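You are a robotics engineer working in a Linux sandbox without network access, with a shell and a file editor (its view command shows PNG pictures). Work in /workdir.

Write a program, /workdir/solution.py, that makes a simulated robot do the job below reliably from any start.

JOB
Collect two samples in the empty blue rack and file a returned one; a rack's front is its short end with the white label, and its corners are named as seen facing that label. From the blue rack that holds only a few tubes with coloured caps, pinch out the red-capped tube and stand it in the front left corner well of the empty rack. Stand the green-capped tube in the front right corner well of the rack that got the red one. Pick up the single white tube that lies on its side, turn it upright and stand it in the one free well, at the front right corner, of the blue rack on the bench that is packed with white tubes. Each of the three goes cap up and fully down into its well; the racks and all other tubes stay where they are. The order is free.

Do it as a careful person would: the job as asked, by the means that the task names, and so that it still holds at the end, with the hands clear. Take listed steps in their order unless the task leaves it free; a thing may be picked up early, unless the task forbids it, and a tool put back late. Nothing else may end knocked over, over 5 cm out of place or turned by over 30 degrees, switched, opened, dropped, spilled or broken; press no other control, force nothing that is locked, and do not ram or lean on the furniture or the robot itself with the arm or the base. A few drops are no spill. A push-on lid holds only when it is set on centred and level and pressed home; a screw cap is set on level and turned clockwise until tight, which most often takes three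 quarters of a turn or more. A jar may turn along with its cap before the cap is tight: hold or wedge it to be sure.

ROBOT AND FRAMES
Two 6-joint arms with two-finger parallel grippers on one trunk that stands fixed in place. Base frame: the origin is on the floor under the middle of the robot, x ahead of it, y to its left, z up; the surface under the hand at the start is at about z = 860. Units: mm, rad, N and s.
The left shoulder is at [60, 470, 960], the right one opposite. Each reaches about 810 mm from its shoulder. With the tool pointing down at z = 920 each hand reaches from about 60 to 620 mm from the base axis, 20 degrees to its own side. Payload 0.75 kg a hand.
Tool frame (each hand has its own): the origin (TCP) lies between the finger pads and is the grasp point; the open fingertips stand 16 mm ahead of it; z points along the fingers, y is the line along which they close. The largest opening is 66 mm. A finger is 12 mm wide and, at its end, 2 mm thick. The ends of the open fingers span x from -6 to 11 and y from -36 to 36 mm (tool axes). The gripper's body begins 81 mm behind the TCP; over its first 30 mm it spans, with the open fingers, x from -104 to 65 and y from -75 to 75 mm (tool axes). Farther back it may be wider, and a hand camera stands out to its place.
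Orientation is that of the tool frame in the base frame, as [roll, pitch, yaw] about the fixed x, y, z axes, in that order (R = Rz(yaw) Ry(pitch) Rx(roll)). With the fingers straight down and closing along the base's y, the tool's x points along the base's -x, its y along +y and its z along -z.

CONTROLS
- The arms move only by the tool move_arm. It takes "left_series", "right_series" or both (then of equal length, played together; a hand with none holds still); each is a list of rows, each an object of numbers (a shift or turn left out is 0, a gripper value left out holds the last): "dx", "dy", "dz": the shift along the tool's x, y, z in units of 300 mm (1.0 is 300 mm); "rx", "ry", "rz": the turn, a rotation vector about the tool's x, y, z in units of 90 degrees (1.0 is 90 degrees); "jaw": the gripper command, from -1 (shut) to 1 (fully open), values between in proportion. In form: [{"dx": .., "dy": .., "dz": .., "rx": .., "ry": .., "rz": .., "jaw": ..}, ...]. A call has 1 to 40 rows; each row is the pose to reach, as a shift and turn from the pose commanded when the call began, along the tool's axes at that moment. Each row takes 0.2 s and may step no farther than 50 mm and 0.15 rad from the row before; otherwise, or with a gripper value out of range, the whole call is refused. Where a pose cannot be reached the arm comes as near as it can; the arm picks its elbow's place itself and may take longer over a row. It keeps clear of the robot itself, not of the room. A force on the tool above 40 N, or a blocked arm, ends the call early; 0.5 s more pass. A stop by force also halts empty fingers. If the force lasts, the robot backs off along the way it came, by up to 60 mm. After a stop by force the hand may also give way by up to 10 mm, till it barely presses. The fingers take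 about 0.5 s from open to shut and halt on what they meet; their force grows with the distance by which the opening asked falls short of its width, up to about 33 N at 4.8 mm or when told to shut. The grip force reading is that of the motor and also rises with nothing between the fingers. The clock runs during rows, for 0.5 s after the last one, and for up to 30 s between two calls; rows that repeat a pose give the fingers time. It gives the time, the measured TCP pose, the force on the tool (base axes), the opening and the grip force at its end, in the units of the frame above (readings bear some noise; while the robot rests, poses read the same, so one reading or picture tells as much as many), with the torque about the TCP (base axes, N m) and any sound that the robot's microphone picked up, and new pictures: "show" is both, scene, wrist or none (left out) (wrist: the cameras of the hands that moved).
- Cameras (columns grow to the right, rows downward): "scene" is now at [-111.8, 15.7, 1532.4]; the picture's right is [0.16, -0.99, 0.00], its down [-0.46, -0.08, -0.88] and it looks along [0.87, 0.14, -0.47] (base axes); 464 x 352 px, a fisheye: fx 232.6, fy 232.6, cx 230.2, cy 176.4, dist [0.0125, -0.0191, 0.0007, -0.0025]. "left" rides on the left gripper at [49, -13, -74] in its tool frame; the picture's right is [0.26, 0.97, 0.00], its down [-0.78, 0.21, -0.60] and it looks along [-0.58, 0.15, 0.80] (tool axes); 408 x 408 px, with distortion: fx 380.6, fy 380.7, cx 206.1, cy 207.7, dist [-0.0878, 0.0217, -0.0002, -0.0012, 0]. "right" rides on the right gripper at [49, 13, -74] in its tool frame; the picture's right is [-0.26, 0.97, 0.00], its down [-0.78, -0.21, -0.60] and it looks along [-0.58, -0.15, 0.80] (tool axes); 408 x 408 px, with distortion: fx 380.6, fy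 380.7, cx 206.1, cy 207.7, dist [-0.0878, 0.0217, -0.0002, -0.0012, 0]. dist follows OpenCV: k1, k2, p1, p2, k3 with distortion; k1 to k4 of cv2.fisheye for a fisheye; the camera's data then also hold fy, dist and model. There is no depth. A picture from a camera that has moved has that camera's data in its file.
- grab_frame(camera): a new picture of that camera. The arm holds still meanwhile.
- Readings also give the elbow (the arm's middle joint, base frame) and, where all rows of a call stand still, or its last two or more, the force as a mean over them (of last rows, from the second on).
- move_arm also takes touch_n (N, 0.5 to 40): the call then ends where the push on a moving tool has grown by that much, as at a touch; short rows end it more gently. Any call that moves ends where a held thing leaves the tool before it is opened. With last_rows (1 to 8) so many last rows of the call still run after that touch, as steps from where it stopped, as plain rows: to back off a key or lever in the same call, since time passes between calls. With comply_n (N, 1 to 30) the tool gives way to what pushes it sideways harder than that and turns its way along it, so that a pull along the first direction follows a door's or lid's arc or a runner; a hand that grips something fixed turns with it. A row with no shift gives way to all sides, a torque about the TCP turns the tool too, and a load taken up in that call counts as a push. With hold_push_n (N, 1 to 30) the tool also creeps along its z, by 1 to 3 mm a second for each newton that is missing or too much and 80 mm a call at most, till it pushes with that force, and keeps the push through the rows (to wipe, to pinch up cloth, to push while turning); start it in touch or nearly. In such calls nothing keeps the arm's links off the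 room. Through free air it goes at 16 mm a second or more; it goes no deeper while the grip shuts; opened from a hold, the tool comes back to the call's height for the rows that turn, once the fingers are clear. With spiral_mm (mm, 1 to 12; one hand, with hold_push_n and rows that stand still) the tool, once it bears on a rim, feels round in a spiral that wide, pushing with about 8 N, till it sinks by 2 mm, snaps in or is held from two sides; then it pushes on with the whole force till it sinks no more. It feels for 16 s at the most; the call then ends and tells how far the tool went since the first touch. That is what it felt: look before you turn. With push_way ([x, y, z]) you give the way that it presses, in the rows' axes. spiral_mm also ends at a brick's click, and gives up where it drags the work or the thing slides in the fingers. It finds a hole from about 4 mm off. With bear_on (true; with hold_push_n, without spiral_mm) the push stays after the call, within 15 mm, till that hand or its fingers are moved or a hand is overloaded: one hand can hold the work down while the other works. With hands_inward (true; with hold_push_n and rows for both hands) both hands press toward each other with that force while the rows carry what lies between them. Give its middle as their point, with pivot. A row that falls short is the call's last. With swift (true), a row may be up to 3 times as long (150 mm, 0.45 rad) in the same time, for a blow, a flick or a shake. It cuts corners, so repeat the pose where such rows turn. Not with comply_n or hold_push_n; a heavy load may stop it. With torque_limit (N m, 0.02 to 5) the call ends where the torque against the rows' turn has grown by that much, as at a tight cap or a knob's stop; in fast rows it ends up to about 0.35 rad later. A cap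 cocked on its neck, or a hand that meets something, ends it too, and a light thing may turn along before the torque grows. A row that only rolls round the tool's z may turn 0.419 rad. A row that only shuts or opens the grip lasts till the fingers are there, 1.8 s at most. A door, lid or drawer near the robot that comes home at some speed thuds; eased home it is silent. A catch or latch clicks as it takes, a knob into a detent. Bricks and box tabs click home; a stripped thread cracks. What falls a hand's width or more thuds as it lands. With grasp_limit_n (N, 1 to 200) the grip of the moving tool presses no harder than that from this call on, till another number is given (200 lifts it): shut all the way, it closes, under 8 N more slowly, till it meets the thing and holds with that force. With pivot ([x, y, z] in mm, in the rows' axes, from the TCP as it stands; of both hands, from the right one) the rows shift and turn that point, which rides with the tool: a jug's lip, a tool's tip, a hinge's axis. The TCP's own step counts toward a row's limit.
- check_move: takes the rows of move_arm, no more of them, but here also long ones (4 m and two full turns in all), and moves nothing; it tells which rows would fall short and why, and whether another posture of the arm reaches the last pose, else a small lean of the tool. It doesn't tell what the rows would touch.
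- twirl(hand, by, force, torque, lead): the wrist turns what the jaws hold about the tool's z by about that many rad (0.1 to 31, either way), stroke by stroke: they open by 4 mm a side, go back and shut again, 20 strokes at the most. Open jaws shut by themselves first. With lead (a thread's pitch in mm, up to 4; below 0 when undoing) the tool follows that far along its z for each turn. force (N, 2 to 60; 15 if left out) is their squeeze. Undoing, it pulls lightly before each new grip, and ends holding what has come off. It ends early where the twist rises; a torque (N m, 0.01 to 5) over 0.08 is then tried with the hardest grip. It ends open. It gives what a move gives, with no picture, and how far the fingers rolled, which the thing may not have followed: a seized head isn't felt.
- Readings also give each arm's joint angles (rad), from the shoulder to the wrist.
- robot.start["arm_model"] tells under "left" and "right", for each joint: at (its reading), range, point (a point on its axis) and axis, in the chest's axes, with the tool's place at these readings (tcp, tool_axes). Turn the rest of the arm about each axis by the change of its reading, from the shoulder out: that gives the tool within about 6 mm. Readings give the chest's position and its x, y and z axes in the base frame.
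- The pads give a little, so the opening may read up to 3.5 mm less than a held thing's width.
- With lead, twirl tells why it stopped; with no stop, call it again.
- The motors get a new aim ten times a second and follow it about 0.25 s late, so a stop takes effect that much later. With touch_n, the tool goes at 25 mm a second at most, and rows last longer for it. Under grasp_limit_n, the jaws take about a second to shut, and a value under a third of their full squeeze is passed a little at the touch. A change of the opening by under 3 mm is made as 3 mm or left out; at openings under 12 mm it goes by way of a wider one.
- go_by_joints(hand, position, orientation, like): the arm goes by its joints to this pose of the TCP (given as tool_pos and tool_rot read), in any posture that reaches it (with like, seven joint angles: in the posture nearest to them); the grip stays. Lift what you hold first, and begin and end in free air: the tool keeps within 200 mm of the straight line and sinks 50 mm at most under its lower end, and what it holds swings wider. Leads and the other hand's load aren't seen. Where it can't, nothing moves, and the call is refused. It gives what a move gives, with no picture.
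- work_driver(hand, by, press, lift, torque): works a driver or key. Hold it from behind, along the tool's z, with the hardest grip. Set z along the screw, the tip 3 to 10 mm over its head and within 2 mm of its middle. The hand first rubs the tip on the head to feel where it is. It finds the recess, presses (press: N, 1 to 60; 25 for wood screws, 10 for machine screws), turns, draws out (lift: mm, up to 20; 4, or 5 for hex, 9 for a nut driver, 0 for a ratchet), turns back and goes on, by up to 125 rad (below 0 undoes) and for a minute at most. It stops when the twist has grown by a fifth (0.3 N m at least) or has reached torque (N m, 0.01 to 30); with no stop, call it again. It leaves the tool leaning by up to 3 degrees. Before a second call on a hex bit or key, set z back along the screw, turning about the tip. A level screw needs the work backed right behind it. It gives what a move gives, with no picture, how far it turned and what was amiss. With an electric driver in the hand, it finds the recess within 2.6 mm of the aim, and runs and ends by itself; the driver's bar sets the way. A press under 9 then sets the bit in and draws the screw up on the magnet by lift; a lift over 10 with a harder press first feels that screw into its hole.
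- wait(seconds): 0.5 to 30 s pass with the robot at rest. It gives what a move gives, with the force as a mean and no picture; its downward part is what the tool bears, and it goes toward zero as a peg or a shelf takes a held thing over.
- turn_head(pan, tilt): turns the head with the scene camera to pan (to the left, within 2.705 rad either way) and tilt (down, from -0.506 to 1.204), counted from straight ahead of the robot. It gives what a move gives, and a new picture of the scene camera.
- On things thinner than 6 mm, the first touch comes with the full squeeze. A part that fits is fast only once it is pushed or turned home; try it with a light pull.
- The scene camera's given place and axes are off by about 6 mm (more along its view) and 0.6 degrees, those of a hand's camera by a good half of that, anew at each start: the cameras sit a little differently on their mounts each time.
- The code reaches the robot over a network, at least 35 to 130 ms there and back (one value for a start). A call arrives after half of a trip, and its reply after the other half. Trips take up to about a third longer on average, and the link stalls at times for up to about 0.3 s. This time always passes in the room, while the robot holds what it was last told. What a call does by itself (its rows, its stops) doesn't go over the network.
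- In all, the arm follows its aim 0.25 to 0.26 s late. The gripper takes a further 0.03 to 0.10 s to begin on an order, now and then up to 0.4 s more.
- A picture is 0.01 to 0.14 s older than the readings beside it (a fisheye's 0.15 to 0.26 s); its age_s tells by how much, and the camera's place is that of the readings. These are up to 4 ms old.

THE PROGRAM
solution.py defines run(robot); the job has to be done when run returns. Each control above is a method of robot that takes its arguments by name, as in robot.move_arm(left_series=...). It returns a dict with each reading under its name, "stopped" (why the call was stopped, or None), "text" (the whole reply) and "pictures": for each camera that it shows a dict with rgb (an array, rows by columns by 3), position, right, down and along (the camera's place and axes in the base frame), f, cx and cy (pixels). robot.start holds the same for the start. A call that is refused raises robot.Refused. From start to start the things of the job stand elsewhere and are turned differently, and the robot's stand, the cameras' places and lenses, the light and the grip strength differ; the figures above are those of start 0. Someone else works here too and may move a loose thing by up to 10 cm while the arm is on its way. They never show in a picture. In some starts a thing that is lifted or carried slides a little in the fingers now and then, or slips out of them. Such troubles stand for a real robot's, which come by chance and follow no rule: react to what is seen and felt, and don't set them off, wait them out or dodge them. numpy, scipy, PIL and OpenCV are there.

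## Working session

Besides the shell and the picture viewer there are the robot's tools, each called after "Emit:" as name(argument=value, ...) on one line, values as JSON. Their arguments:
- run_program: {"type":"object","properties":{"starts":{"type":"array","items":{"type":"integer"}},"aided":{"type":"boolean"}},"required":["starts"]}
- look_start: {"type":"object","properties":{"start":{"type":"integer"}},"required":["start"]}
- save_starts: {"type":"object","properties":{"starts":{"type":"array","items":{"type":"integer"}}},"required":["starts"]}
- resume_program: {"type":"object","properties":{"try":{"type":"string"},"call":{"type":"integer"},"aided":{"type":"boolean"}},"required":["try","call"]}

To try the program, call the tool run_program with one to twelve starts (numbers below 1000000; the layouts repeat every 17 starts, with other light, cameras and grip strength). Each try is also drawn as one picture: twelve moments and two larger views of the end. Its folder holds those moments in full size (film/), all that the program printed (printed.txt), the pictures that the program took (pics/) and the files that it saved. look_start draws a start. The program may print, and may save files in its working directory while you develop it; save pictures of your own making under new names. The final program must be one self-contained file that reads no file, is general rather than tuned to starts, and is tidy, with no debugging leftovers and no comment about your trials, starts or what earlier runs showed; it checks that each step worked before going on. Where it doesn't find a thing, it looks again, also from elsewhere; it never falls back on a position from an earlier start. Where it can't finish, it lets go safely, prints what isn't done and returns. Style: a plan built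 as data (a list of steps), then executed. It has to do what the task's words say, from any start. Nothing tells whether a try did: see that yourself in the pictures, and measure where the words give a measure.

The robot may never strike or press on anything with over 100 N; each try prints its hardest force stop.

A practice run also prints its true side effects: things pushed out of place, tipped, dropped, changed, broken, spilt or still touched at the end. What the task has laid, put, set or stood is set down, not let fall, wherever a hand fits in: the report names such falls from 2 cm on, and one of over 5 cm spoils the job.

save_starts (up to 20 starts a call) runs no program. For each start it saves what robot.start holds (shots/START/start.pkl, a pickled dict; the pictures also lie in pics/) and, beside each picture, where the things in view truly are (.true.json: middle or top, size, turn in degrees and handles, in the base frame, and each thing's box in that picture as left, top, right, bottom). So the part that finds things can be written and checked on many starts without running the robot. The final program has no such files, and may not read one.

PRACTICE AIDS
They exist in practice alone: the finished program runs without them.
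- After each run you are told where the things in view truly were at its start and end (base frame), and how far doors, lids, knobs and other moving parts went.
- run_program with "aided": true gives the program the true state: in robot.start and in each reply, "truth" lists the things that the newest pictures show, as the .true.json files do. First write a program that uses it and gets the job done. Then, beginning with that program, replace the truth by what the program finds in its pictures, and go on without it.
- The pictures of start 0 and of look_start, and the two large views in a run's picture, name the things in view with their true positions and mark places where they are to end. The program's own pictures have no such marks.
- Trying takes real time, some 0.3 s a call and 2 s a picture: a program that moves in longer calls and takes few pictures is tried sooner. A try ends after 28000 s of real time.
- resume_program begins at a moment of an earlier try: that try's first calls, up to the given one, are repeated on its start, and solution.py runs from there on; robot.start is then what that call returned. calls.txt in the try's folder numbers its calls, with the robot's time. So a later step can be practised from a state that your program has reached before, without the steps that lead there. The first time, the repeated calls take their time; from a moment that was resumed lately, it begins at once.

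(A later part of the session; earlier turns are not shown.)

View /workdir/dev/m.png

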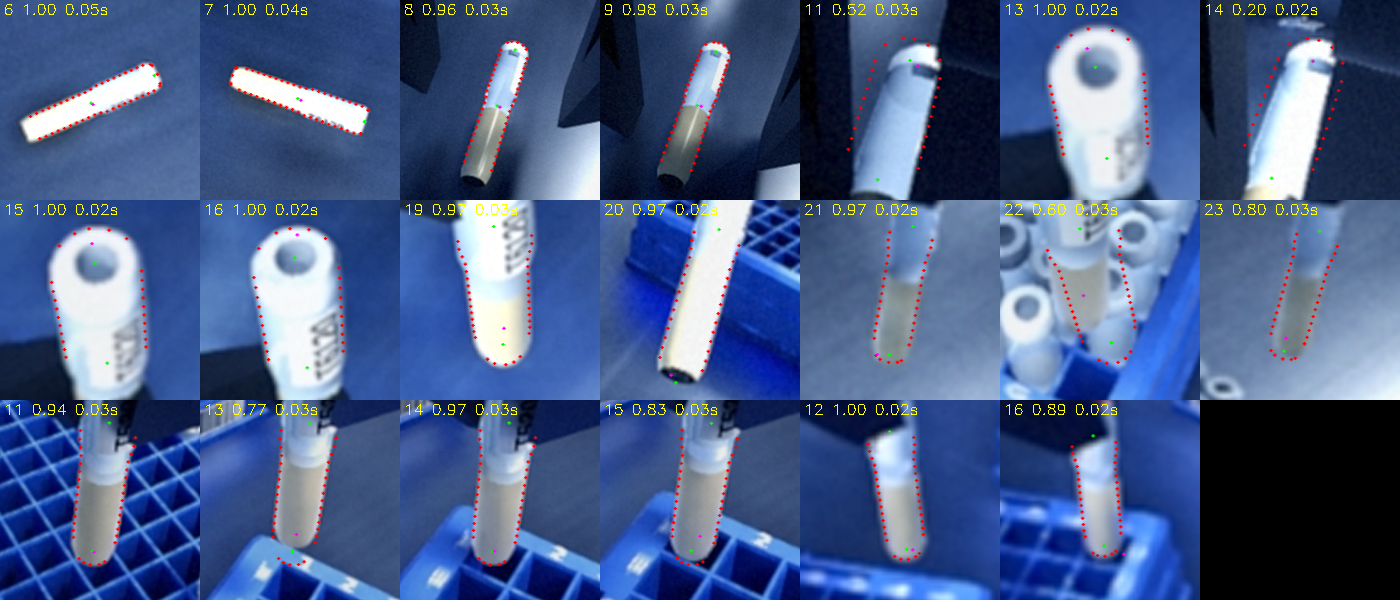

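```bash
cd /workdir && ls && ls src dev runs && wc -l src/* && cat src/a_geom.py
```

```text
__pycache__
dev
pics
runs
shots
solution.py
src
start0
dev:
base.py
e1.py
e2.py
e3.py
e4.py
e5.py
e6.py
e7.py
e8.py
e9.py
fing.pkl
fing.py
fing2.pkl
fing2.py
kin0.py
lat0.py
m.png
m0.png
m0_0.png
m0_1.png
m1.png
m1_0.png
m1_1.png
m2.png
m2_0.png
m2_1.png
m3.png
m5.png
mk.sh
mont.py
pk.py
post.pkl
survey.py
sweep.pkl
t1.py
t10.py
t11.py
t12.py
t13.py
t14.py
t15.py
t16.py
t17.py
t18.py
t2.py
t3.py
t4.py
t5.py
t6.py
t7.py
t8.py
t9.py
util.py
vis0.py
x.py

runs:
002_start1
003_start0
004_start0
005_start0
006_start0
008_start1
008_start2
008_start3
008_start4
008_start5
008_start6
009_start0
009_start2
009_start3
009_start5
010_start2
011_start2
012_start2
013_start3

src:
a_geom.py
b_vision.py
c_arm.py
d_world.py
  110 src/a_geom.py
  441 src/b_vision.py
  158 src/c_arm.py
   64 src/d_world.py
  773 total
"""Moves the red and the green sample tube into the empty rack and files the lying white tube in the packed rack.

The racks' regular wells tell each hand camera exactly where it is. A tube in the fingers is measured by both
hand cameras together and is then lowered in short, corrected steps. Lengths are in mm, angles in rad.
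"""
from dataclasses import dataclass, field, replace
from itertools import product

import cv2
import numpy as np
from scipy.ndimage import map_coordinates
from scipy.optimize import least_squares, minimize
from scipy.spatial import cKDTree
from scipy.spatial.transform import Rotation

BENCH_Z = 860.0
RACK_HEIGHT = 25.0
RACK_Z = BENCH_Z + RACK_HEIGHT
PITCH = 9.0
COLUMNS, ROWS = 8, 12
WELL_DEPTH = 23.0
TUBE_LENGTH = 42.0
TUBE_RADIUS = 3.8
TUBE_PROFILE = np.array([(0, 2.8), (3.5, 3.55), (21.5, 3.55), (24, 4.05), (41, 4.15), (42, 3.6)])
CAP_Z = TUBE_LENGTH - WELL_DEPTH
FRONT_LEFT, FRONT_RIGHT = (0, 0), (COLUMNS - 1, 0)

FULL_OPENING = 66.0
FINGERTIP = np.array([4.0, 0.0, 16.0])
FINGER_OUTLINE = np.array([[-12.97, 3.25, -17.0], [-1.06, -0.13, 15.45], [8.98, 0.17, 16.74], [15.01, 16.86, -17.0]])
UP = np.array([0.0, 0.0, 1.0])


class Trouble(Exception):
    """A step did not work out."""


# ---------------------------------------------------------------- geometry

def turn(vector):
    return Rotation.from_rotvec(vector).as_matrix()


def turn_vector(matrix):
    return Rotation.from_matrix(matrix).as_rotvec()


def pose(rotation=None, position=(0, 0, 0)):
    result = np.eye(4)
    if rotation is not None:
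        result[:3, :3] = rotation
    result[:3, 3] = position
    return result


def inverse(frame):
    return pose(frame[:3, :3].T, -frame[:3, :3].T @ frame[:3, 3])


def carry(frame, points):
    return np.asarray(points, float) @ frame[:3, :3].T + frame[:3, 3]


def shifted(frame, shift):
    return pose(frame[:3, :3], frame[:3, 3] + shift)


def nudged(frame, step, about):
    """The frame after a shift (step[:3]) and a turn (step[3:]) about a point."""
    rotation = turn(step[3:])
    return pose(rotation, about - rotation @ about + step[:3]) @ frame


def difference(frame, other, about):
    """The step that nudges other into frame."""
    change = frame @ inverse(other)
    return np.r_[carry(change, about) - about, turn_vector(change[:3, :3])]


def level(x, y, z, yaw):
    return pose(turn(UP * yaw), (x, y, z))


def heading(vector):
    return float(np.arctan2(vector[1], vector[0]))


def wrapped(angle):
    return (angle + np.pi) % (2 * np.pi) - np.pi


def unit(vector):
    return vector / np.linalg.norm(vector, axis=-1, keepdims=True)


def leaning(azimuth, lean):
    """Tool axes with the fingers down, leaning toward the azimuth, which is also where the camera looks."""
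    return turn(UP * azimuth) @ turn([0, -lean, 0]) @ np.diag([-1.0, 1.0, -1.0])


def placed(rotation, tool_point, position):
    """The tool pose that puts a point of the tool at a position."""
    return pose(rotation, position - rotation @ tool_point)


def well_centre(well, height=0.0):
    """In a rack's frame: x to the right, y from front to back, z up from the middle of its top."""
    return np.array([(well[0] - (COLUMNS - 1) / 2) * PITCH, (well[1] - (ROWS - 1) / 2) * PITCH, height])
```

```bash
cd /workdir && cat src/b_vision.py
```

```text
# ---------------------------------------------------------------- pictures

class Picture:
    """A hand camera's picture, with the arm's readings at that moment."""

    def __init__(self, data, reading, joints, opening):
        self.rgb = np.asarray(data["rgb"], np.float32)
        self.grey = cv2.cvtColor(self.rgb, cv2.COLOR_RGB2GRAY)
        self.matrix = np.array([[data["f"], 0, data["cx"]], [0, data.get("fy", data["f"]), data["cy"]], [0, 0, 1]])
        self.dist = np.array(data.get("dist", np.zeros(5)), float)
        axes = Rotation.from_matrix(np.array([data["right"], data["down"], data["along"]], float).T).as_matrix()
        self.given_mount = inverse(reading) @ pose(axes, data["position"])
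        self.reading, self.joints, self.opening = reading, joints, opening

    def project(self, camera, points):
        local = carry(inverse(camera), points)
        depth = np.maximum(local[..., 2], 1e-3)
        x, y = np.clip(local[..., 0] / depth, -2, 2), np.clip(local[..., 1] / depth, -2, 2)
        k1, k2, p1, p2, k3 = self.dist
        r2 = np.minimum(x * x + y * y, 1.5)
        gain = 1 + r2 * (k1 + r2 * (k2 + r2 * k3))
        bent = np.stack([x * gain + 2 * p1 * x * y + p2 * (r2 + 2 * x * x),
                         y * gain + p1 * (r2 + 2 * y * y) + 2 * p2 * x * y], -1)
        return bent * np.diag(self.matrix)[:2] + self.matrix[:2, 2]

    def inside(self, pixels, margin=1):
        return ((pixels > margin) & (pixels < np.array(self.grey.shape[::-1]) - 1 - margin)).all(-1)

    def rays(self, camera, pixels):
        flat = cv2.undistortPoints(np.asarray(pixels, float).reshape(-1, 1, 2), self.matrix, self.dist)[:, 0]
        return unit(np.c_[flat, np.ones(len(flat))] @ camera[:3, :3].T)

    def on_plane(self, camera, pixels, height):
        rays = self.rays(camera, pixels)
        return camera[:3, 3] + rays * ((height - camera[2, 3]) / np.minimum(rays[:, 2:], -0.05))

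    def plan(self, camera, box, grain, height, image=None):
        """The picture as seen from straight above on a level plane, and where that is inside the picture."""
        x, y = np.meshgrid(np.arange(box[0], box[1] + 1e-6, grain), np.arange(box[2], box[3] + 1e-6, grain))
        pixels = self.project(camera, np.stack([x, y, np.full_like(x, height)], -1)).astype(np.float32)
        image = self.grey if image is None else image
        return cv2.remap(image, pixels[..., 0], pixels[..., 1], cv2.INTER_LINEAR), self.inside(pixels)


def sample(image, pixels):
    """Grey or colour values at the pixels; NaN outside the picture."""
    if image.ndim == 3:
        return np.stack([sample(image[..., k], pixels) for k in range(3)], -1)
    return map_coordinates(image, [pixels[..., 1], pixels[..., 0]], order=1, cval=np.nan)


def blurred(image, sigma):
    return cv2.GaussianBlur(image, (0, 0), sigma)


def softened(residuals, scale):
    """Residuals whose squares grow only slowly beyond the scale, so that outliers count little."""
    return np.sign(residuals) * scale * np.sqrt(np.log1p((residuals / scale) ** 2))


# ---------------------------------------------------------------- the camera's seat on the gripper

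def finger_edges(picture, mount):
    """Pixels along the outlines of both fingertips, with the outward normals there."""
    points, ways, sides = [], [], []
    for side in (-1, 1):
        corners = (FINGER_OUTLINE + [0, picture.opening / 2, 0]) * [1, side, 1]
        for start, end, count in zip(corners, corners[1:], (14, 7, 14)):
            points.append(start + np.linspace(0.1, 0.9, count)[:, None] * (end - start))
            ways.append(np.tile(end - start, (count, 1)))
            sides += [side] * count
    points, ways = np.vstack(points), np.vstack(ways)
    pixels = picture.project(mount, points)
    along = unit(picture.project(mount, points + 0.01 * ways) - pixels)
    return pixels, np.array(sides)[:, None] * np.c_[along[:, 1], -along[:, 0]]


def fit_mount(pictures):
    """The camera's true pose in the tool frame, from the dark fingers' outlines at several openings."""
    given = pictures[0].given_mount
    greys = [blurred(picture.rgb.mean(2), 0.8) for picture in pictures]
    logs = [np.log(blurred(grey, 1.2) + 8) for grey in greys]

    def mount(step):
        return nudged(given, step, given[:3, 3])

    def contrast(shift):
        total = 0.0
        for picture, image in zip(pictures, logs):
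            pixels, normals = finger_edges(picture, shifted(given, given[:3, :3] @ shift))
            step = sample(image, pixels + 3 * normals) - sample(image, pixels - 3 * normals)
            total += np.nansum(np.clip(step, -0.3, 0.3))
        return total

    span = np.arange(-9, 9.1, 1.5)
    shift = np.array(max(product(span, span, (-7, -3.5, 0, 3.5, 7)), key=contrast))
    shift = minimize(lambda s: -contrast(s), shift, method="Nelder-Mead",
                     options=dict(xatol=0.1, fatol=0.1, initial_simplex=shift + np.vstack([np.zeros(3), np.eye(3)]))).x
    step = np.r_[given[:3, :3] @ shift, 0, 0, 0]
    for reach in (4.0, 2.5, 2.0):
        offsets = np.arange(-reach, reach + 0.01, 0.2)
        found = []
        for picture, grey in zip(pictures, greys):
            pixels, normals = finger_edges(picture, mount(step))
            across = pixels[:, None] + offsets[:, None] * normals[:, None]
            slope = np.nan_to_num(sample(grey, across + normals[:, None]) - sample(grey, across - normals[:, None]))
            best = slope.argmax(1)
            found.append((pixels + offsets[best, None] * normals,
                          (slope.max(1) > 3) & (best > 0) & (best < len(offsets) - 1)))

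        def residuals(step):
            errors = []
            for picture, (edge, seen) in zip(pictures, found):
                pixels, normals = finger_edges(picture, mount(step))
                errors.append(((pixels - edge) * normals).sum(1) * seen / 0.6)
            return np.r_[softened(np.concatenate(errors), 1.0), step[:3] / 3, step[3:] / 0.004]

        step = least_squares(residuals, step, x_scale=[1] * 3 + [0.01] * 3, method="lm").x
    return mount(step), float(np.mean([seen.mean() for _, seen in found]))


# ---------------------------------------------------------------- racks in pictures

@dataclass
class Sighting:
    """A rack in a picture: the camera's pose in the rack's frame."""
    picture: Picture
    camera: np.ndarray
    marks: int
    margin: float = 0.0


ANYWHERE = np.array([30, 30, 30, 0.05, 0.05, 0.2])


def correlate(image, template):
    border = len(template) // 2
    padded = cv2.copyMakeBorder(image, border, border, border, border, cv2.BORDER_REPLICATE)
    return cv2.matchTemplate(padded, template.astype(np.float32), cv2.TM_CCOEFF_NORMED)


def mark_scores(picture, camera, box, grain, packed):
    """How much each point of a plan view looks like a cap's socket (packed rack) or a crossing of well walls."""
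    plan, valid = picture.plan(camera, box, grain, CAP_Z if packed else 0.0)
    plan = blurred(plan, 0.3 / grain)
    half = int(round(3.6 / grain))
    x, y = np.meshgrid(*[np.arange(-half, half + 1) * grain] * 2)
    if packed:
        radius = np.hypot(x, y)
        scores = correlate(plan, np.clip((radius - 1.3) / 0.9, 0, 1) * np.clip((5 - radius) / 2, 0.3, 1))
    else:
        wall, kernel = np.exp(-x * x / 0.7), np.ones((1, int(2.8 / grain) | 1), np.uint8)
        along = correlate(cv2.morphologyEx(plan, cv2.MORPH_TOPHAT, kernel), wall)
        across = correlate(cv2.morphologyEx(plan, cv2.MORPH_TOPHAT, kernel.T), wall.T)
        scores = np.sqrt(np.maximum(along, 0) * np.maximum(across, 0))
    whole = cv2.erode(valid.astype(np.uint8), np.ones((2 * half - 1,) * 2, np.uint8), borderValue=0) > 0
    return scores * whole


def find_marks(picture, camera, box, grain, packed):
    scores = mark_scores(picture, camera, box, grain, packed)
    peaks = cv2.dilate(scores, np.ones((int(5 / grain) | 1,) * 2, np.uint8))
    r, c = np.nonzero((scores > (0.5 if packed else 0.42)) & (scores >= peaks))
    top = scores[r, c]

    def vertex(before, after):
        return 0.5 * (after - before) / (2 * top - before - after + 1e-9)

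    x = box[0] + (c + vertex(scores[r, c - 1], scores[r, c + 1])) * grain
    y = box[2] + (r + vertex(scores[r - 1, c], scores[r + 1, c])) * grain
    return np.c_[x, y], top


def grow_lattices(points, scores, least, seeds=25):
    """Groups of points that lie on a nearly square lattice of the wells' pitch, as (points, lattice indices)."""
    if len(points) < least:
        return []
    tree, used, lattices = cKDTree(points), np.zeros(len(points), bool), []
    sites = np.array(list(product(range(-12, 13), repeat=2)), float)
    for seed in np.argsort(-scores):
        arms = points - points[seed]
        lengths = np.linalg.norm(arms, axis=1)
        near = np.nonzero(np.abs(lengths / PITCH - 1.02) < 0.22)[0]
        pairs = [(scores[a] + scores[b], a, b) for a in near for b in near
                 if arms[a, 0] * arms[b, 1] - arms[a, 1] * arms[b, 0] > 0.97 * lengths[a] * lengths[b]]
        if used[seed] or not pairs:
            continue
        members, indices = np.array([seed, *max(pairs)[1:]]), np.array([[0, 0], [1, 0], [0, 1.0]])
        for reach in (1.6, 2.3, 3.2, 4.5, 6.5, 9, 14):
            trial = sites[np.linalg.norm(sites, axis=1) <= reach]
            wide = len(members) >= 14 and np.ptp(indices, axis=0).min() >= 3
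            warp = cv2.findHomography(indices, points[members])[0] if wide else None
            if warp is None:
                affine = np.linalg.lstsq(np.c_[indices, np.ones(len(indices))], points[members], rcond=None)[0]
                expected = np.c_[trial, np.ones(len(trial))] @ affine
            else:
                expected = cv2.perspectiveTransform(trial[None], warp)[0]
            gaps, nearest = tree.query(expected)
            if (gaps < 1.2).sum() < 3:
                break
            members, indices = nearest[gaps < 1.2], trial[gaps < 1.2]
        linked = (np.abs(indices[:, None] - indices).max(-1) == 1).sum(1) >= 2
        used[members] = True
        if linked.sum() >= least and np.ptp(indices[linked], axis=0).min() >= 1:
            lattices.append((points[members[linked]], indices[linked]))
        seeds -= 1
        if not seeds:
            break
    return sorted(lattices, key=lambda lattice: -len(lattice[0]))


def lattice_yaw(points, indices):
    affine = np.linalg.lstsq(np.c_[indices, np.ones(len(indices))], points, rcond=None)[0]
    return heading(affine[0] + [affine[1, 1], -affine[1, 0]])


def resect(picture, camera, seen, true, height, spread):
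    """The camera pose at which the marks seen at these plan positions come to lie at their true ones."""
    pixels = picture.project(camera, np.c_[seen, np.full(len(seen), height)])
    points = np.c_[true, np.full(len(true), height)]
    middle = points.mean(0)

    def residuals(step):
        errors = (picture.project(nudged(camera, step, middle), points) - pixels).ravel() / 0.3
        return np.r_[softened(errors, 1.5), step / spread]

    start = np.r_[(true - seen).mean(0), 0, 0, 0, 0]
    return nudged(camera, least_squares(residuals, start, x_scale=[1] * 3 + [0.01] * 3, method="lm").x, middle)


def extent_scores(picture, camera, packed, reach):
    """How well the rack's extent fits the picture if it is moved by whole wells, up to reach each way."""
    grain, per_cell = 0.5, 18
    columns, rows = COLUMNS + 2 * reach, ROWS + 2 * reach
    box = (-columns * PITCH / 2, columns * PITCH / 2 - grain, -rows * PITCH / 2, rows * PITCH / 2 - grain)
    height = CAP_Z if packed else 0.0
    light, valid = picture.plan(camera, box, grain, height, picture.rgb.max(2))
    light = light * valid

    def evidence(strength, brightness):
        typical = max(np.median(np.sort(strength.ravel())[-12:]), 0.05)
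        lit = brightness > 0.4 * np.median(brightness[strength > 0.6 * typical].tolist() or [255])
        return (np.clip(strength / (0.6 * typical), 0, 1) - 0.55) * lit

    def window_sums(values, shape):
        return cv2.matchTemplate(values.astype(np.float32), np.ones(shape, np.float32), cv2.TM_CCORR)

    if packed:
        scores = cv2.dilate(mark_scores(picture, camera, box, grain, True), np.ones((3, 3), np.uint8))
        centres = np.s_[per_cell // 2::per_cell, per_cell // 2::per_cell]
        return 2 * window_sums(evidence(scores[centres] - 0.3, cv2.blur(light, (13, 13))[centres]), (ROWS, COLUMNS))
    plan = picture.plan(camera, box, grain, height)[0]
    total = 0
    for flip, shape in ((False, (ROWS, COLUMNS - 1)), (True, (COLUMNS, ROWS - 1))):
        grey, bright, whole = (cv2.blur(image.T.copy() if flip else image, (1, 11))[per_cell // 2::per_cell]
                               for image in (plan, light, valid.astype(np.float32)))
        lines = np.arange(per_cell, grey.shape[1], per_cell)
        crest = np.maximum.reduce([grey[:, lines + k] for k in (-1, 0, 1)])
        ridge = (crest - np.maximum(grey[:, lines - 4], grey[:, lines + 4])) / (crest + 20)
        seen = np.minimum(whole[:, lines - 4], whole[:, lines + 4]) > 0.99
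        sums = window_sums(evidence(ridge * seen, bright[:, lines] * seen), shape)
        total = total + (sums.T if flip else sums)
    return total


def track_rack(picture, camera, packed, spread=(3, 3, 0.6, 0.004, 0.004, 0.008)):
    """Finds a rack within a few millimetres of its place; camera is the expected pose in the rack's frame."""
    height, phase = (CAP_Z, PITCH / 2) if packed else (0.0, 0.0)
    half = np.array([COLUMNS, ROWS]) * PITCH / 2
    for tolerance in (1.2, 0.7):
        seen, _ = find_marks(picture, camera, (-half[0] - 2, half[0] + 2, -half[1] - 2, half[1] + 2), 0.3, packed)
        true = np.round((seen - phase) / PITCH) * PITCH + phase
        within = (np.abs(true) < half - 1).all(1)
        seen, true = seen[within], true[within]
        agree = np.linalg.norm((seen - true)[:, None] - (seen - true), axis=2) < tolerance
        good = agree[agree.sum(1).argmax()] if len(seen) else agree.any(0)
        if good.sum() < max(3, 0.4 * len(seen)):
            return None
        camera = resect(picture, camera, seen[good], true[good], height, np.array(spread))
    return Sighting(picture, camera, int(good.sum()))


def settle_rack(picture, camera, lattice, packed):
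    """Refines a lattice into a Sighting of the whole rack. The camera's pose is in a frame along the lattice."""
    points, indices = lattice
    height, phase = (CAP_Z, PITCH / 2) if packed else (0.0, 0.0)
    quarter = np.round(lattice_yaw(points, indices) / (np.pi / 2)) * np.pi / 2
    true = np.round(indices @ turn(UP * quarter)[:2, :2].T) * PITCH + phase
    true += PITCH * np.round((points - true).mean(0) / PITCH)
    camera = resect(picture, camera, points, true, height, ANYWHERE)
    reach, options = 7, []
    steps = np.arange(-reach, reach + 1) * PITCH
    for yaw in (0, np.pi / 2):
        turned = level(0, 0, 0, yaw) @ camera
        scores = extent_scores(picture, turned, packed, reach)
        for flat in np.argsort(-scores.ravel())[:2]:
            row, column = np.unravel_index(flat, scores.shape)
            options.append((scores[row, column], shifted(turned, [-steps[column], -steps[row], 0])))
    options.sort(key=lambda option: -option[0])
    sighting = track_rack(picture, options[0][1], packed, ANYWHERE)
    return sighting and replace(sighting, margin=float(options[0][0] - options[1][0]))


def whiteness(picture, camera, points, height):
    """Red over blue around these plan positions: high on white tubes, low on a blue rack."""
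    around = np.concatenate([points + offset for offset in ((2.6, 0), (-2.6, 0), (0, 2.6), (0, -2.6))])
    colour = np.nanmean(sample(picture.rgb, picture.project(camera, np.c_[around, np.full(len(around), height)])), 0)
    return colour[0] / (colour[2] + 1)


def lattices_of_kind(picture, camera, box, grain, packed, least):
    lattices = grow_lattices(*find_marks(picture, camera, box, grain, packed), least)
    return [lattice for lattice in lattices
            if (whiteness(picture, camera, lattice[0], CAP_Z if packed else 0.0) > 0.52) == packed]


def search_racks(picture, camera):
    """All racks that a picture shows, as (packed, Sighting), not yet told front from back."""
    size = np.array(picture.grey.shape[::-1]) - 1.0
    middle = picture.on_plane(camera, [size / 2], RACK_Z)[0]
    reach = float(np.clip(0.8 * np.linalg.norm(middle - camera[:3, 3]), 100, 270))
    candidates = []
    for packed, yaw in [(True, 0.0)] + [(False, k * np.pi / 12) for k in range(6)]:
        frame = level(*middle, yaw)
        for points, indices in lattices_of_kind(picture, inverse(frame) @ camera, (-reach, reach) * 2, 0.6, packed, 14):
            own = level(*points.mean(0), 0, lattice_yaw(points, indices))
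            local = carry(inverse(own), np.c_[points, np.zeros(len(points))])[:, :2]
            candidates.append((packed, frame @ own, (local, indices)))
    found, taken = [], []
    for packed, frame, lattice in sorted(candidates, key=lambda candidate: -len(candidate[2][0])):
        if all(np.linalg.norm(frame[:2, 3] - other) > 60 for other in taken):
            taken.append(frame[:2, 3])
            sighting = settle_rack(picture, inverse(frame) @ camera, lattice, packed)
            if sighting and sighting.marks >= 14:
                found.append((packed, sighting))
    return found


# ---------------------------------------------------------------- tubes in pictures

@dataclass
class Trace:
    """A tube in a picture: the pixels at which two heights on its axis appear, the first one known along the axis too."""
    picture: Picture
    camera: np.ndarray
    heights: np.ndarray
    pixels: np.ndarray
    quality: float


def on_axis(tube, heights):
    return carry(tube, np.multiply.outer(heights, UP))


def tube_outline(picture, camera, tube, span):
    """The outline of a tube between two heights, in pieces of five pixels, and the outward normals there."""
    eye = carry(inverse(tube), camera[:3, 3])

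    def surface(heights, angles):
        radii = np.interp(heights, *TUBE_PROFILE.T)
        return picture.project(camera, carry(tube, np.c_[radii * np.cos(angles), radii * np.sin(angles), heights]))

    foot, cap = picture.project(camera, on_axis(tube, np.array(span)))
    up = unit(cap - foot)
    right = np.array([up[1], -up[0]])
    heights = np.linspace(span[0] + 3, span[1] - 2, 5 * int((span[1] - span[0]) / 9))
    pixels = [surface(heights, heading(eye) + side * np.arccos(min(1, TUBE_RADIUS / np.hypot(*eye[:2])))) for side in (-1, 1)]
    normals = [np.tile(right * np.sign((side - foot).mean(0) @ right), (len(side), 1)) for side in pixels]
    fan = np.linspace(-0.8, 0.8, 5)[:, None]
    for rings, outward, shown in ((TUBE_PROFILE[:2, 0], -up, span[0] == 0 and eye[2] > -20),
                                  (TUBE_PROFILE[-2:, 0], up, span[1] == TUBE_LENGTH)):
        if shown:
            rim = surface(np.repeat(rings, 48), np.tile(np.arange(48) * np.pi / 24, 2))
            normals.append(np.cos(fan) * outward + np.sin(fan) * right)
            pixels.append(rim[(normals[-1] @ rim.T).argmax(1)])
    return np.vstack(pixels).reshape(-1, 5, 2), np.vstack(normals).reshape(-1, 5, 2), up


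def trace_tube(picture, camera, tube, span, reach=6.0, swing=0.3):
    """Finds the part of a tube between two heights near its expected pose: up to reach off and turned by up to swing."""
    pixels, normals, up = tube_outline(picture, camera, tube, span)
    heights = np.array({(True, False): span, (False, True): span[::-1]}.get((span[0] == 0, span[1] == TUBE_LENGTH),
                                                                          (np.mean(span), span[1])), float)
    middle = picture.project(camera, on_axis(tube, np.mean(span)))
    scale = picture.matrix[0, 0] / carry(inverse(camera), on_axis(tube, np.mean(span)))[2]
    axes = np.array([[up[1], -up[0]], up])

    def moved(points, steps):
        """Steps are shifts across and along the tube (mm) and a turn."""
        spin = np.exp(1j * steps[..., 2])[..., None]
        flat = ((points - middle).reshape(-1, 2) @ [1, 1j]) * spin + (middle + scale * steps[..., :2] @ axes)[..., None, :] @ [1, 1j]
        return np.stack([flat.real, flat.imag], -1).reshape(steps.shape[:-1] + points.shape)

    colours = np.log(blurred(picture.rgb, max(0.6, 0.35 * scale)) + 15)
    tones = np.dstack([colours @ np.float32([0.45, 0.45, 0.1]), colours[..., 0] - colours[..., 2]])
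    steps = np.array(list(product(np.arange(-reach, reach + 0.1, 0.6), np.arange(-reach, reach + 0.1, 1.0),
                                  np.arange(-swing, swing + 0.01, 0.05))))
    probes = pixels[..., None, :] + normals[..., None, :] * scale * np.array([-2.3, -0.9, 0.9, 2.3])[:, None]
    maps = moved(probes, steps).reshape(len(steps), -1, 2).astype(np.float32)
    seen = cv2.remap(tones, maps, None, cv2.INTER_LINEAR, borderMode=cv2.BORDER_REPLICATE).reshape(len(steps), -1, 5, 4, 2)
    brighter, warmer = np.moveaxis((seen[..., :2, :] - seen[..., 2:, :]).mean((2, 3)), -1, 0)
    contrast = np.maximum(np.maximum(brighter, -0.6 * brighter) + 1.5 * warmer, 0)
    scores = np.log1p(contrast / 0.15).mean(1) - 0.1 * ((steps / [reach, reach, swing]) ** 2).sum(1)
    step = np.r_[steps[scores.argmax()], 0]

    fine = np.log(blurred(picture.rgb, 0.6) + 40)
    pixels, normals = pixels.reshape(-1, 2), normals.reshape(-1, 2)
    for window in (max(2.0, 1.1 * scale), max(1.5, 0.5 * scale)):
        offsets = np.linspace(-window, window, 25)
        base = moved(pixels, step[:3])
        ways = moved(pixels + normals, step[:3]) - base
        across = (base + step[3] * ways)[:, None] + offsets[:, None] * ways[:, None]
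        slope = np.nan_to_num(np.linalg.norm(sample(fine, across + 0.7 * ways[:, None]) - sample(fine, across - 0.7 * ways[:, None]), axis=2))
        best = (slope * np.exp(-0.3 * (offsets / window) ** 2)).argmax(1)
        found = (slope.max(1) > 0.05) & (best > 0) & (best < len(offsets) - 1)
        edges, start = across[np.arange(len(best)), best], step

        def errors(step):
            return ((edges - moved(pixels, step[:3])) * ways).sum(1) - step[3]

        step = least_squares(lambda step: np.r_[softened(errors(step) * found / 0.4, 1.2), (step - start)[:3] / [2, 2, 0.1], step[3] / 0.5],
                             step, x_scale=[1, 1, 0.05, 1], method="lm").x
    quality = float(np.mean(found & (np.abs(errors(step)) < max(0.7, 0.25 * scale))))
    return Trace(picture, camera, heights, moved(picture.project(camera, on_axis(tube, heights)), step[:3]), quality)


def locate_tube(traces, slacks, guess, about, spread):
    """The tube pose that fits the traces best. Each camera's place is trusted to its slack (mm), and the guess
    to this spread of shifts and of turns about a point. Also gives the misfit, in standard deviations."""
    def residuals(step):
        tube, errors = nudged(guess, step, about), [step / spread]
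        for trace, slack in zip(traces, slacks):
            points = on_axis(tube, trace.heights)
            off = trace.picture.project(trace.camera, points) - trace.pixels
            off *= carry(inverse(trace.camera), points)[:, 2:] / trace.picture.matrix[0, 0]
            along = unit(trace.pixels[1] - trace.pixels[0])
            errors += [off[0] / slack, [(off[1] - off[0]) @ [along[1], -along[0]] / 0.2]]
        return np.concatenate(errors)

    fit = least_squares(residuals, np.zeros(6), x_scale=[1] * 3 + [0.02] * 3, method="lm")
    return nudged(guess, fit.x, about), float(np.linalg.norm(fit.fun[6:]))
```

```bash
cd /workdir && cat src/c_arm.py src/d_world.py
```

```text
# ---------------------------------------------------------------- the arms

HAND_BALLS = np.array([(x, y, z, 25.0) for x in (-79, -40, 0, 40) for y in (-50, -17, 17, 50) for z in (-106, -135)]
                      + [(49, 0, -85, 28), (0, 0, -170, 55), (0, -35, -60, 25), (0, 35, -60, 25)])


def gap(balls, others):
    distances = np.linalg.norm(balls[:, None, :3] - others[:, :3], axis=2)
    return float((distances - balls[:, 3:] - others[:, 3]).min())


def shortfall(value, wanted, scale):
    return max(0.0, (wanted - value) / scale) ** 2


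class Chain:
    """An arm's kinematics. Its joints are waist, shoulder, elbow (0 when straight), forearm roll, wrist and hand roll."""

    def __init__(self, start, side):
        model = start["arm_model"][side]
        shoulder, elbow, wrist = (np.array(model["point"][k], float) for k in (1, 3, 5))
        self.shoulder = shoulder @ np.array(start["chest axes"], float) + start["chest position"]
        self.upper, self.fore, self.hand = np.linalg.norm([elbow - shoulder, wrist - elbow, model["tcp"] - wrist], axis=1)

    def links(self, joints):
        """The frames after each joint and that of the tool."""
        frame, frames = pose(None, self.shoulder), []
        for angle, about_z, length in zip(joints, (1, 0, 0, 1, 0, 1), (0, 0, self.upper, self.fore, 0, 0)):
            c, s = np.cos(angle), np.sin(angle)
            rotation = [[c, -s, 0], [s, c, 0], [0, 0, 1]] if about_z else [[c, 0, s], [0, 1, 0], [-s, 0, c]]
            frame = frame @ pose(rotation, (0, 0, length))
            frames.append(frame)
        return frames + [frame @ pose(None, (0, 0, self.hand))]

    def tool(self, joints):
        return self.links(joints)[-1]

    def joints(self, tool):
        """Out of reach, the elbow comes out as 0."""
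        span = tool[:3, 3] - self.hand * tool[:3, 2] - self.shoulder
        elbow = np.arccos(np.clip((span @ span - self.upper ** 2 - self.fore ** 2) / (2 * self.upper * self.fore), -1, 1))
        shoulder = (np.arctan2(np.hypot(*span[:2]), span[2])
                    - np.arctan2(self.fore * np.sin(elbow), self.upper + self.fore * np.cos(elbow)))
        wrist = (turn(UP * heading(span)) @ turn([0, shoulder + elbow, 0])).T @ tool[:3, :3]
        return np.array([heading(span), shoulder, elbow, np.arctan2(wrist[1, 2], wrist[0, 2]),
                         np.arccos(np.clip(wrist[2, 2], -1, 1)), np.arctan2(wrist[2, 1], -wrist[2, 0])])


class Arm:
    """One arm. Poses given to it and taken from it are true poses, as far as its reading errors are known."""

    LEAST_LAG = np.array([[-3, -9, -8, -4, -5, -6], [3, 22, 9, 5, 6, 6]]) / 1000

    def __init__(self, robot, side):
        self.robot, self.side, self.chain = robot, side, Chain(robot.start, side)
        self.errors = np.zeros(12)
        self.lag = self.LEAST_LAG.copy()
        self.read(robot.start)
        self.command = self.reading
        self.mount = Picture(robot.start["pictures"][side], self.reading, self.joints, self.opening).given_mount

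    def read(self, reply):
        axes = Rotation.from_euler("xyz", reply[f"{self.side}_tool_rot"]).as_matrix()
        self.reading = pose(axes, reply[f"{self.side}_tool_pos"])
        self.joints = self.chain.joints(self.reading)
        self.opening = reply[f"{self.side}_width"]

    def tool(self, joints=None, errors=None):
        joints = self.joints if joints is None else joints
        errors = self.errors if errors is None else errors
        return nudged(self.chain.tool(joints + errors[:6]), errors[6:], self.chain.shoulder)

    def joints_for(self, tool):
        return self.chain.joints(inverse(nudged(np.eye(4), self.errors[6:], self.chain.shoulder)) @ tool) - self.errors[:6]

    def strain(self, tool):
        """How awkward a pose is for the arm: about 1 when it is near a limit, far more beyond."""
        _, shoulder, elbow, forearm, wrist, roll = self.joints_for(tool)
        excess = np.array([(1.05 - elbow) / 0.3, (elbow - 2.3) / 0.3, (shoulder - 1.1) / 0.2, (0.7 - wrist) / 0.3,
                           (wrist - 1.85) / 0.2, (abs(forearm) - 1.0) / 0.8, (abs(roll) - 2.3) / 0.5])
        return float((np.maximum(excess, 0) ** 3).sum() + 0.1 * forearm ** 2 + 0.02 * roll ** 2)

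    def bulk(self, tool):
        """Balls (centre, radius) that cover the hand behind its fingers and the forearm."""
        links = self.chain.links(self.joints_for(tool))
        forearm = np.linspace(links[2][:3, 3], links[3][:3, 3], 5)
        return np.r_[np.c_[carry(tool, HAND_BALLS[:, :3]), HAND_BALLS[:, 3]], np.c_[forearm, np.full(5, 45.0)]]

    def camera(self, picture):
        return self.tool(picture.joints) @ self.mount

    def picture(self):
        self.play([self.command], show="wrist")
        return Picture(self.last["pictures"][self.side], self.reading, self.joints, self.opening)

    def play(self, commands, opening=None, **options):
        """Commands these poses one after the other and tells whether the arm got through them."""
        for first in range(0, len(commands), 40):
            rows = []
            for command in commands[first:first + 40]:
                step = inverse(self.command) @ command
                values = np.r_[step[:3, 3] / 300, turn_vector(step[:3, :3]) / (np.pi / 2)].tolist()
                rows.append(dict(zip(("dx", "dy", "dz", "rx", "ry", "rz"), values)))
                if opening is not None:
                    rows[-1]["jaw"] = float(2 * opening / FULL_OPENING - 1)
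            reply = self.robot.move_arm(**{f"{self.side}_series": rows}, **options)
            self.read(reply)
            self.command = command
            self.last = reply
            if reply["stopped"]:
                self.command = self.reading
                return False
        return True

    def set_opening(self, opening, **options):
        return self.play([self.command] * 3, opening, **options)

    def sweep(self, tool, opening=None, pace=1.0):
        """Goes to a pose with all joints turning evenly and the height changing evenly, allowing for friction."""
        start, goal = self.chain.joints(self.command), self.joints_for(tool)
        goal = goal - np.where(goal > self.joints, *self.LEAST_LAG)
        end = self.chain.tool(goal)
        parts = np.linspace(0, 1, 9)[:, None]
        path = [self.chain.tool(joints) for joints in start + parts * (goal - start)]
        steps = np.array([difference(b, a, a[:3, 3]) for a, b in zip(path, path[1:])])
        count = 8 / pace * max(np.linalg.norm(steps[:, :3], axis=1).max() / 30, np.linalg.norm(steps[:, 3:], axis=1).max() / 0.11)
        commands = []
        for part in np.linspace(0, 1, int(count) + 3)[1:]:
            eased = part + 0.25 * np.sin(np.pi * part) * part
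            command = self.chain.tool(start + eased * (goal - start))
            command[2, 3] = self.command[2, 3] + eased * (end[2, 3] - self.command[2, 3])
            commands.append(command)
        self.lag = self.LEAST_LAG.copy()
        return self.play(commands, opening)

    def shift(self, shift, stride=10.0, **options):
        """Shifts the command without turning it, and learns how far each joint lags."""
        before = self.joints
        parts = np.linspace(0, 1, int(np.linalg.norm(shift) / stride) + 2)[1:]
        arrived = self.play([shifted(self.command, part * shift) for part in parts], **options)
        lag, moved = self.joints - self.chain.joints(self.command), self.joints - before
        self.lag = np.array([np.where(moved > 0.002, lag, np.minimum(self.lag[0], lag)),
                             np.where(moved < -0.002, lag, np.maximum(self.lag[1], lag))])
        return arrived

    def creep(self, point, goal, weights=(1, 1, 0.3)):
        """A short step that brings a point of the tool to the goal. Each joint sticks until its command is far enough ahead."""
        def miss(shift):
            aim = self.chain.joints(shifted(self.command, shift))
            return goal - carry(self.tool(np.clip(self.joints, aim + self.lag[0], aim + self.lag[1])), point)

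        plain = goal - carry(self.tool(), point)
        shift, tried = plain, []
        for _ in range(30):
            error = miss(shift)
            tried.append((np.linalg.norm(np.r_[error * weights, 0.04 * (shift - plain)]), *shift))
            shift = shift + 0.6 * error * weights
        return self.shift(np.array(min(tried)[1:]), stride=4.0)
# ---------------------------------------------------------------- what is known about the arms and the racks

@dataclass(eq=False)
class Rack:
    packed: bool
    slot: slice


class Map:
    """A Kalman filter over both arms' reading errors and the racks' places, fed with the sightings of racks."""

    ARM_SPREAD = np.array([0.015, 0.015, 0.02, 0.04, 0.035, 0.03, 3, 3, 2, 0.006, 0.006, 0.006])
    RACK_SPREAD = np.array([100, 100, 1.0])
    SIGHTING_SPREAD = np.array([0.4, 0.4, 0.5, 0.004, 0.004, 0.002])

    def __init__(self, arms):
        self.slots = {arm: slice(12 * k, 12 * k + 12) for k, arm in enumerate(arms)}
        self.state = np.zeros(12 * len(arms))
        self.covariance = np.diag(np.tile(self.ARM_SPREAD, len(arms)) ** 2)
        self.racks = []

    def frame(self, rack, state=None):
        x, y, yaw = (self.state if state is None else state)[rack.slot]
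        return level(x, y, RACK_Z, yaw)

    def add(self, packed, frame):
        rack = Rack(packed, slice(len(self.state), len(self.state) + 3))
        self.state, self.covariance = np.pad(self.state, (0, 3)), np.pad(self.covariance, (0, 3))
        self.racks.append(rack)
        self.relocate(rack, frame)
        return rack

    def relocate(self, rack, frame):
        self.state[rack.slot] = *frame[:2, 3], heading(frame[:, 0])
        self.covariance[rack.slot], self.covariance[:, rack.slot] = 0, 0
        self.covariance[rack.slot, rack.slot] = np.diag(self.RACK_SPREAD ** 2)

    def compare(self, arm, rack, sighting, state):
        """How far a sighting is from what this state predicts, how that depends on the state, and the sighting's noise."""
        def misfit(state):
            frame = self.frame(rack, state)
            predicted = arm.tool(sighting.picture.joints, state[self.slots[arm]]) @ arm.mount
            return difference(frame @ sighting.camera, predicted, frame[:3, 3])

        here, slope = misfit(state), np.zeros((6, len(state)))
        for k in np.r_[self.slots[arm], rack.slot]:
            slope[:, k] = (here - misfit(state + 1e-5 * (np.arange(len(state)) == k))) / 1e-5
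        roughness = max(1.0, np.linalg.norm(sighting.camera[:3, 3]) / 220) ** 2 * max(1.0, 60 / sighting.marks)
        return here, slope, np.diag((roughness * self.SIGHTING_SPREAD) ** 2)

    def surprise(self, arm, rack, sighting):
        """In standard deviations."""
        misfit, slope, noise = self.compare(arm, rack, sighting, self.state)
        return float(np.sqrt(misfit @ np.linalg.solve(slope @ self.covariance @ slope.T + noise, misfit)))

    def learn(self, arm, rack, sighting):
        state = self.state
        for _ in range(2):
            misfit, slope, noise = self.compare(arm, rack, sighting, state)
            gain = self.covariance @ slope.T @ np.linalg.inv(slope @ self.covariance @ slope.T + noise)
            state = self.state + gain @ (misfit + slope @ (state - self.state))
        self.state, self.covariance = state, self.covariance - gain @ slope @ self.covariance
        for each, slot in self.slots.items():
            each.errors = state[slot]
```

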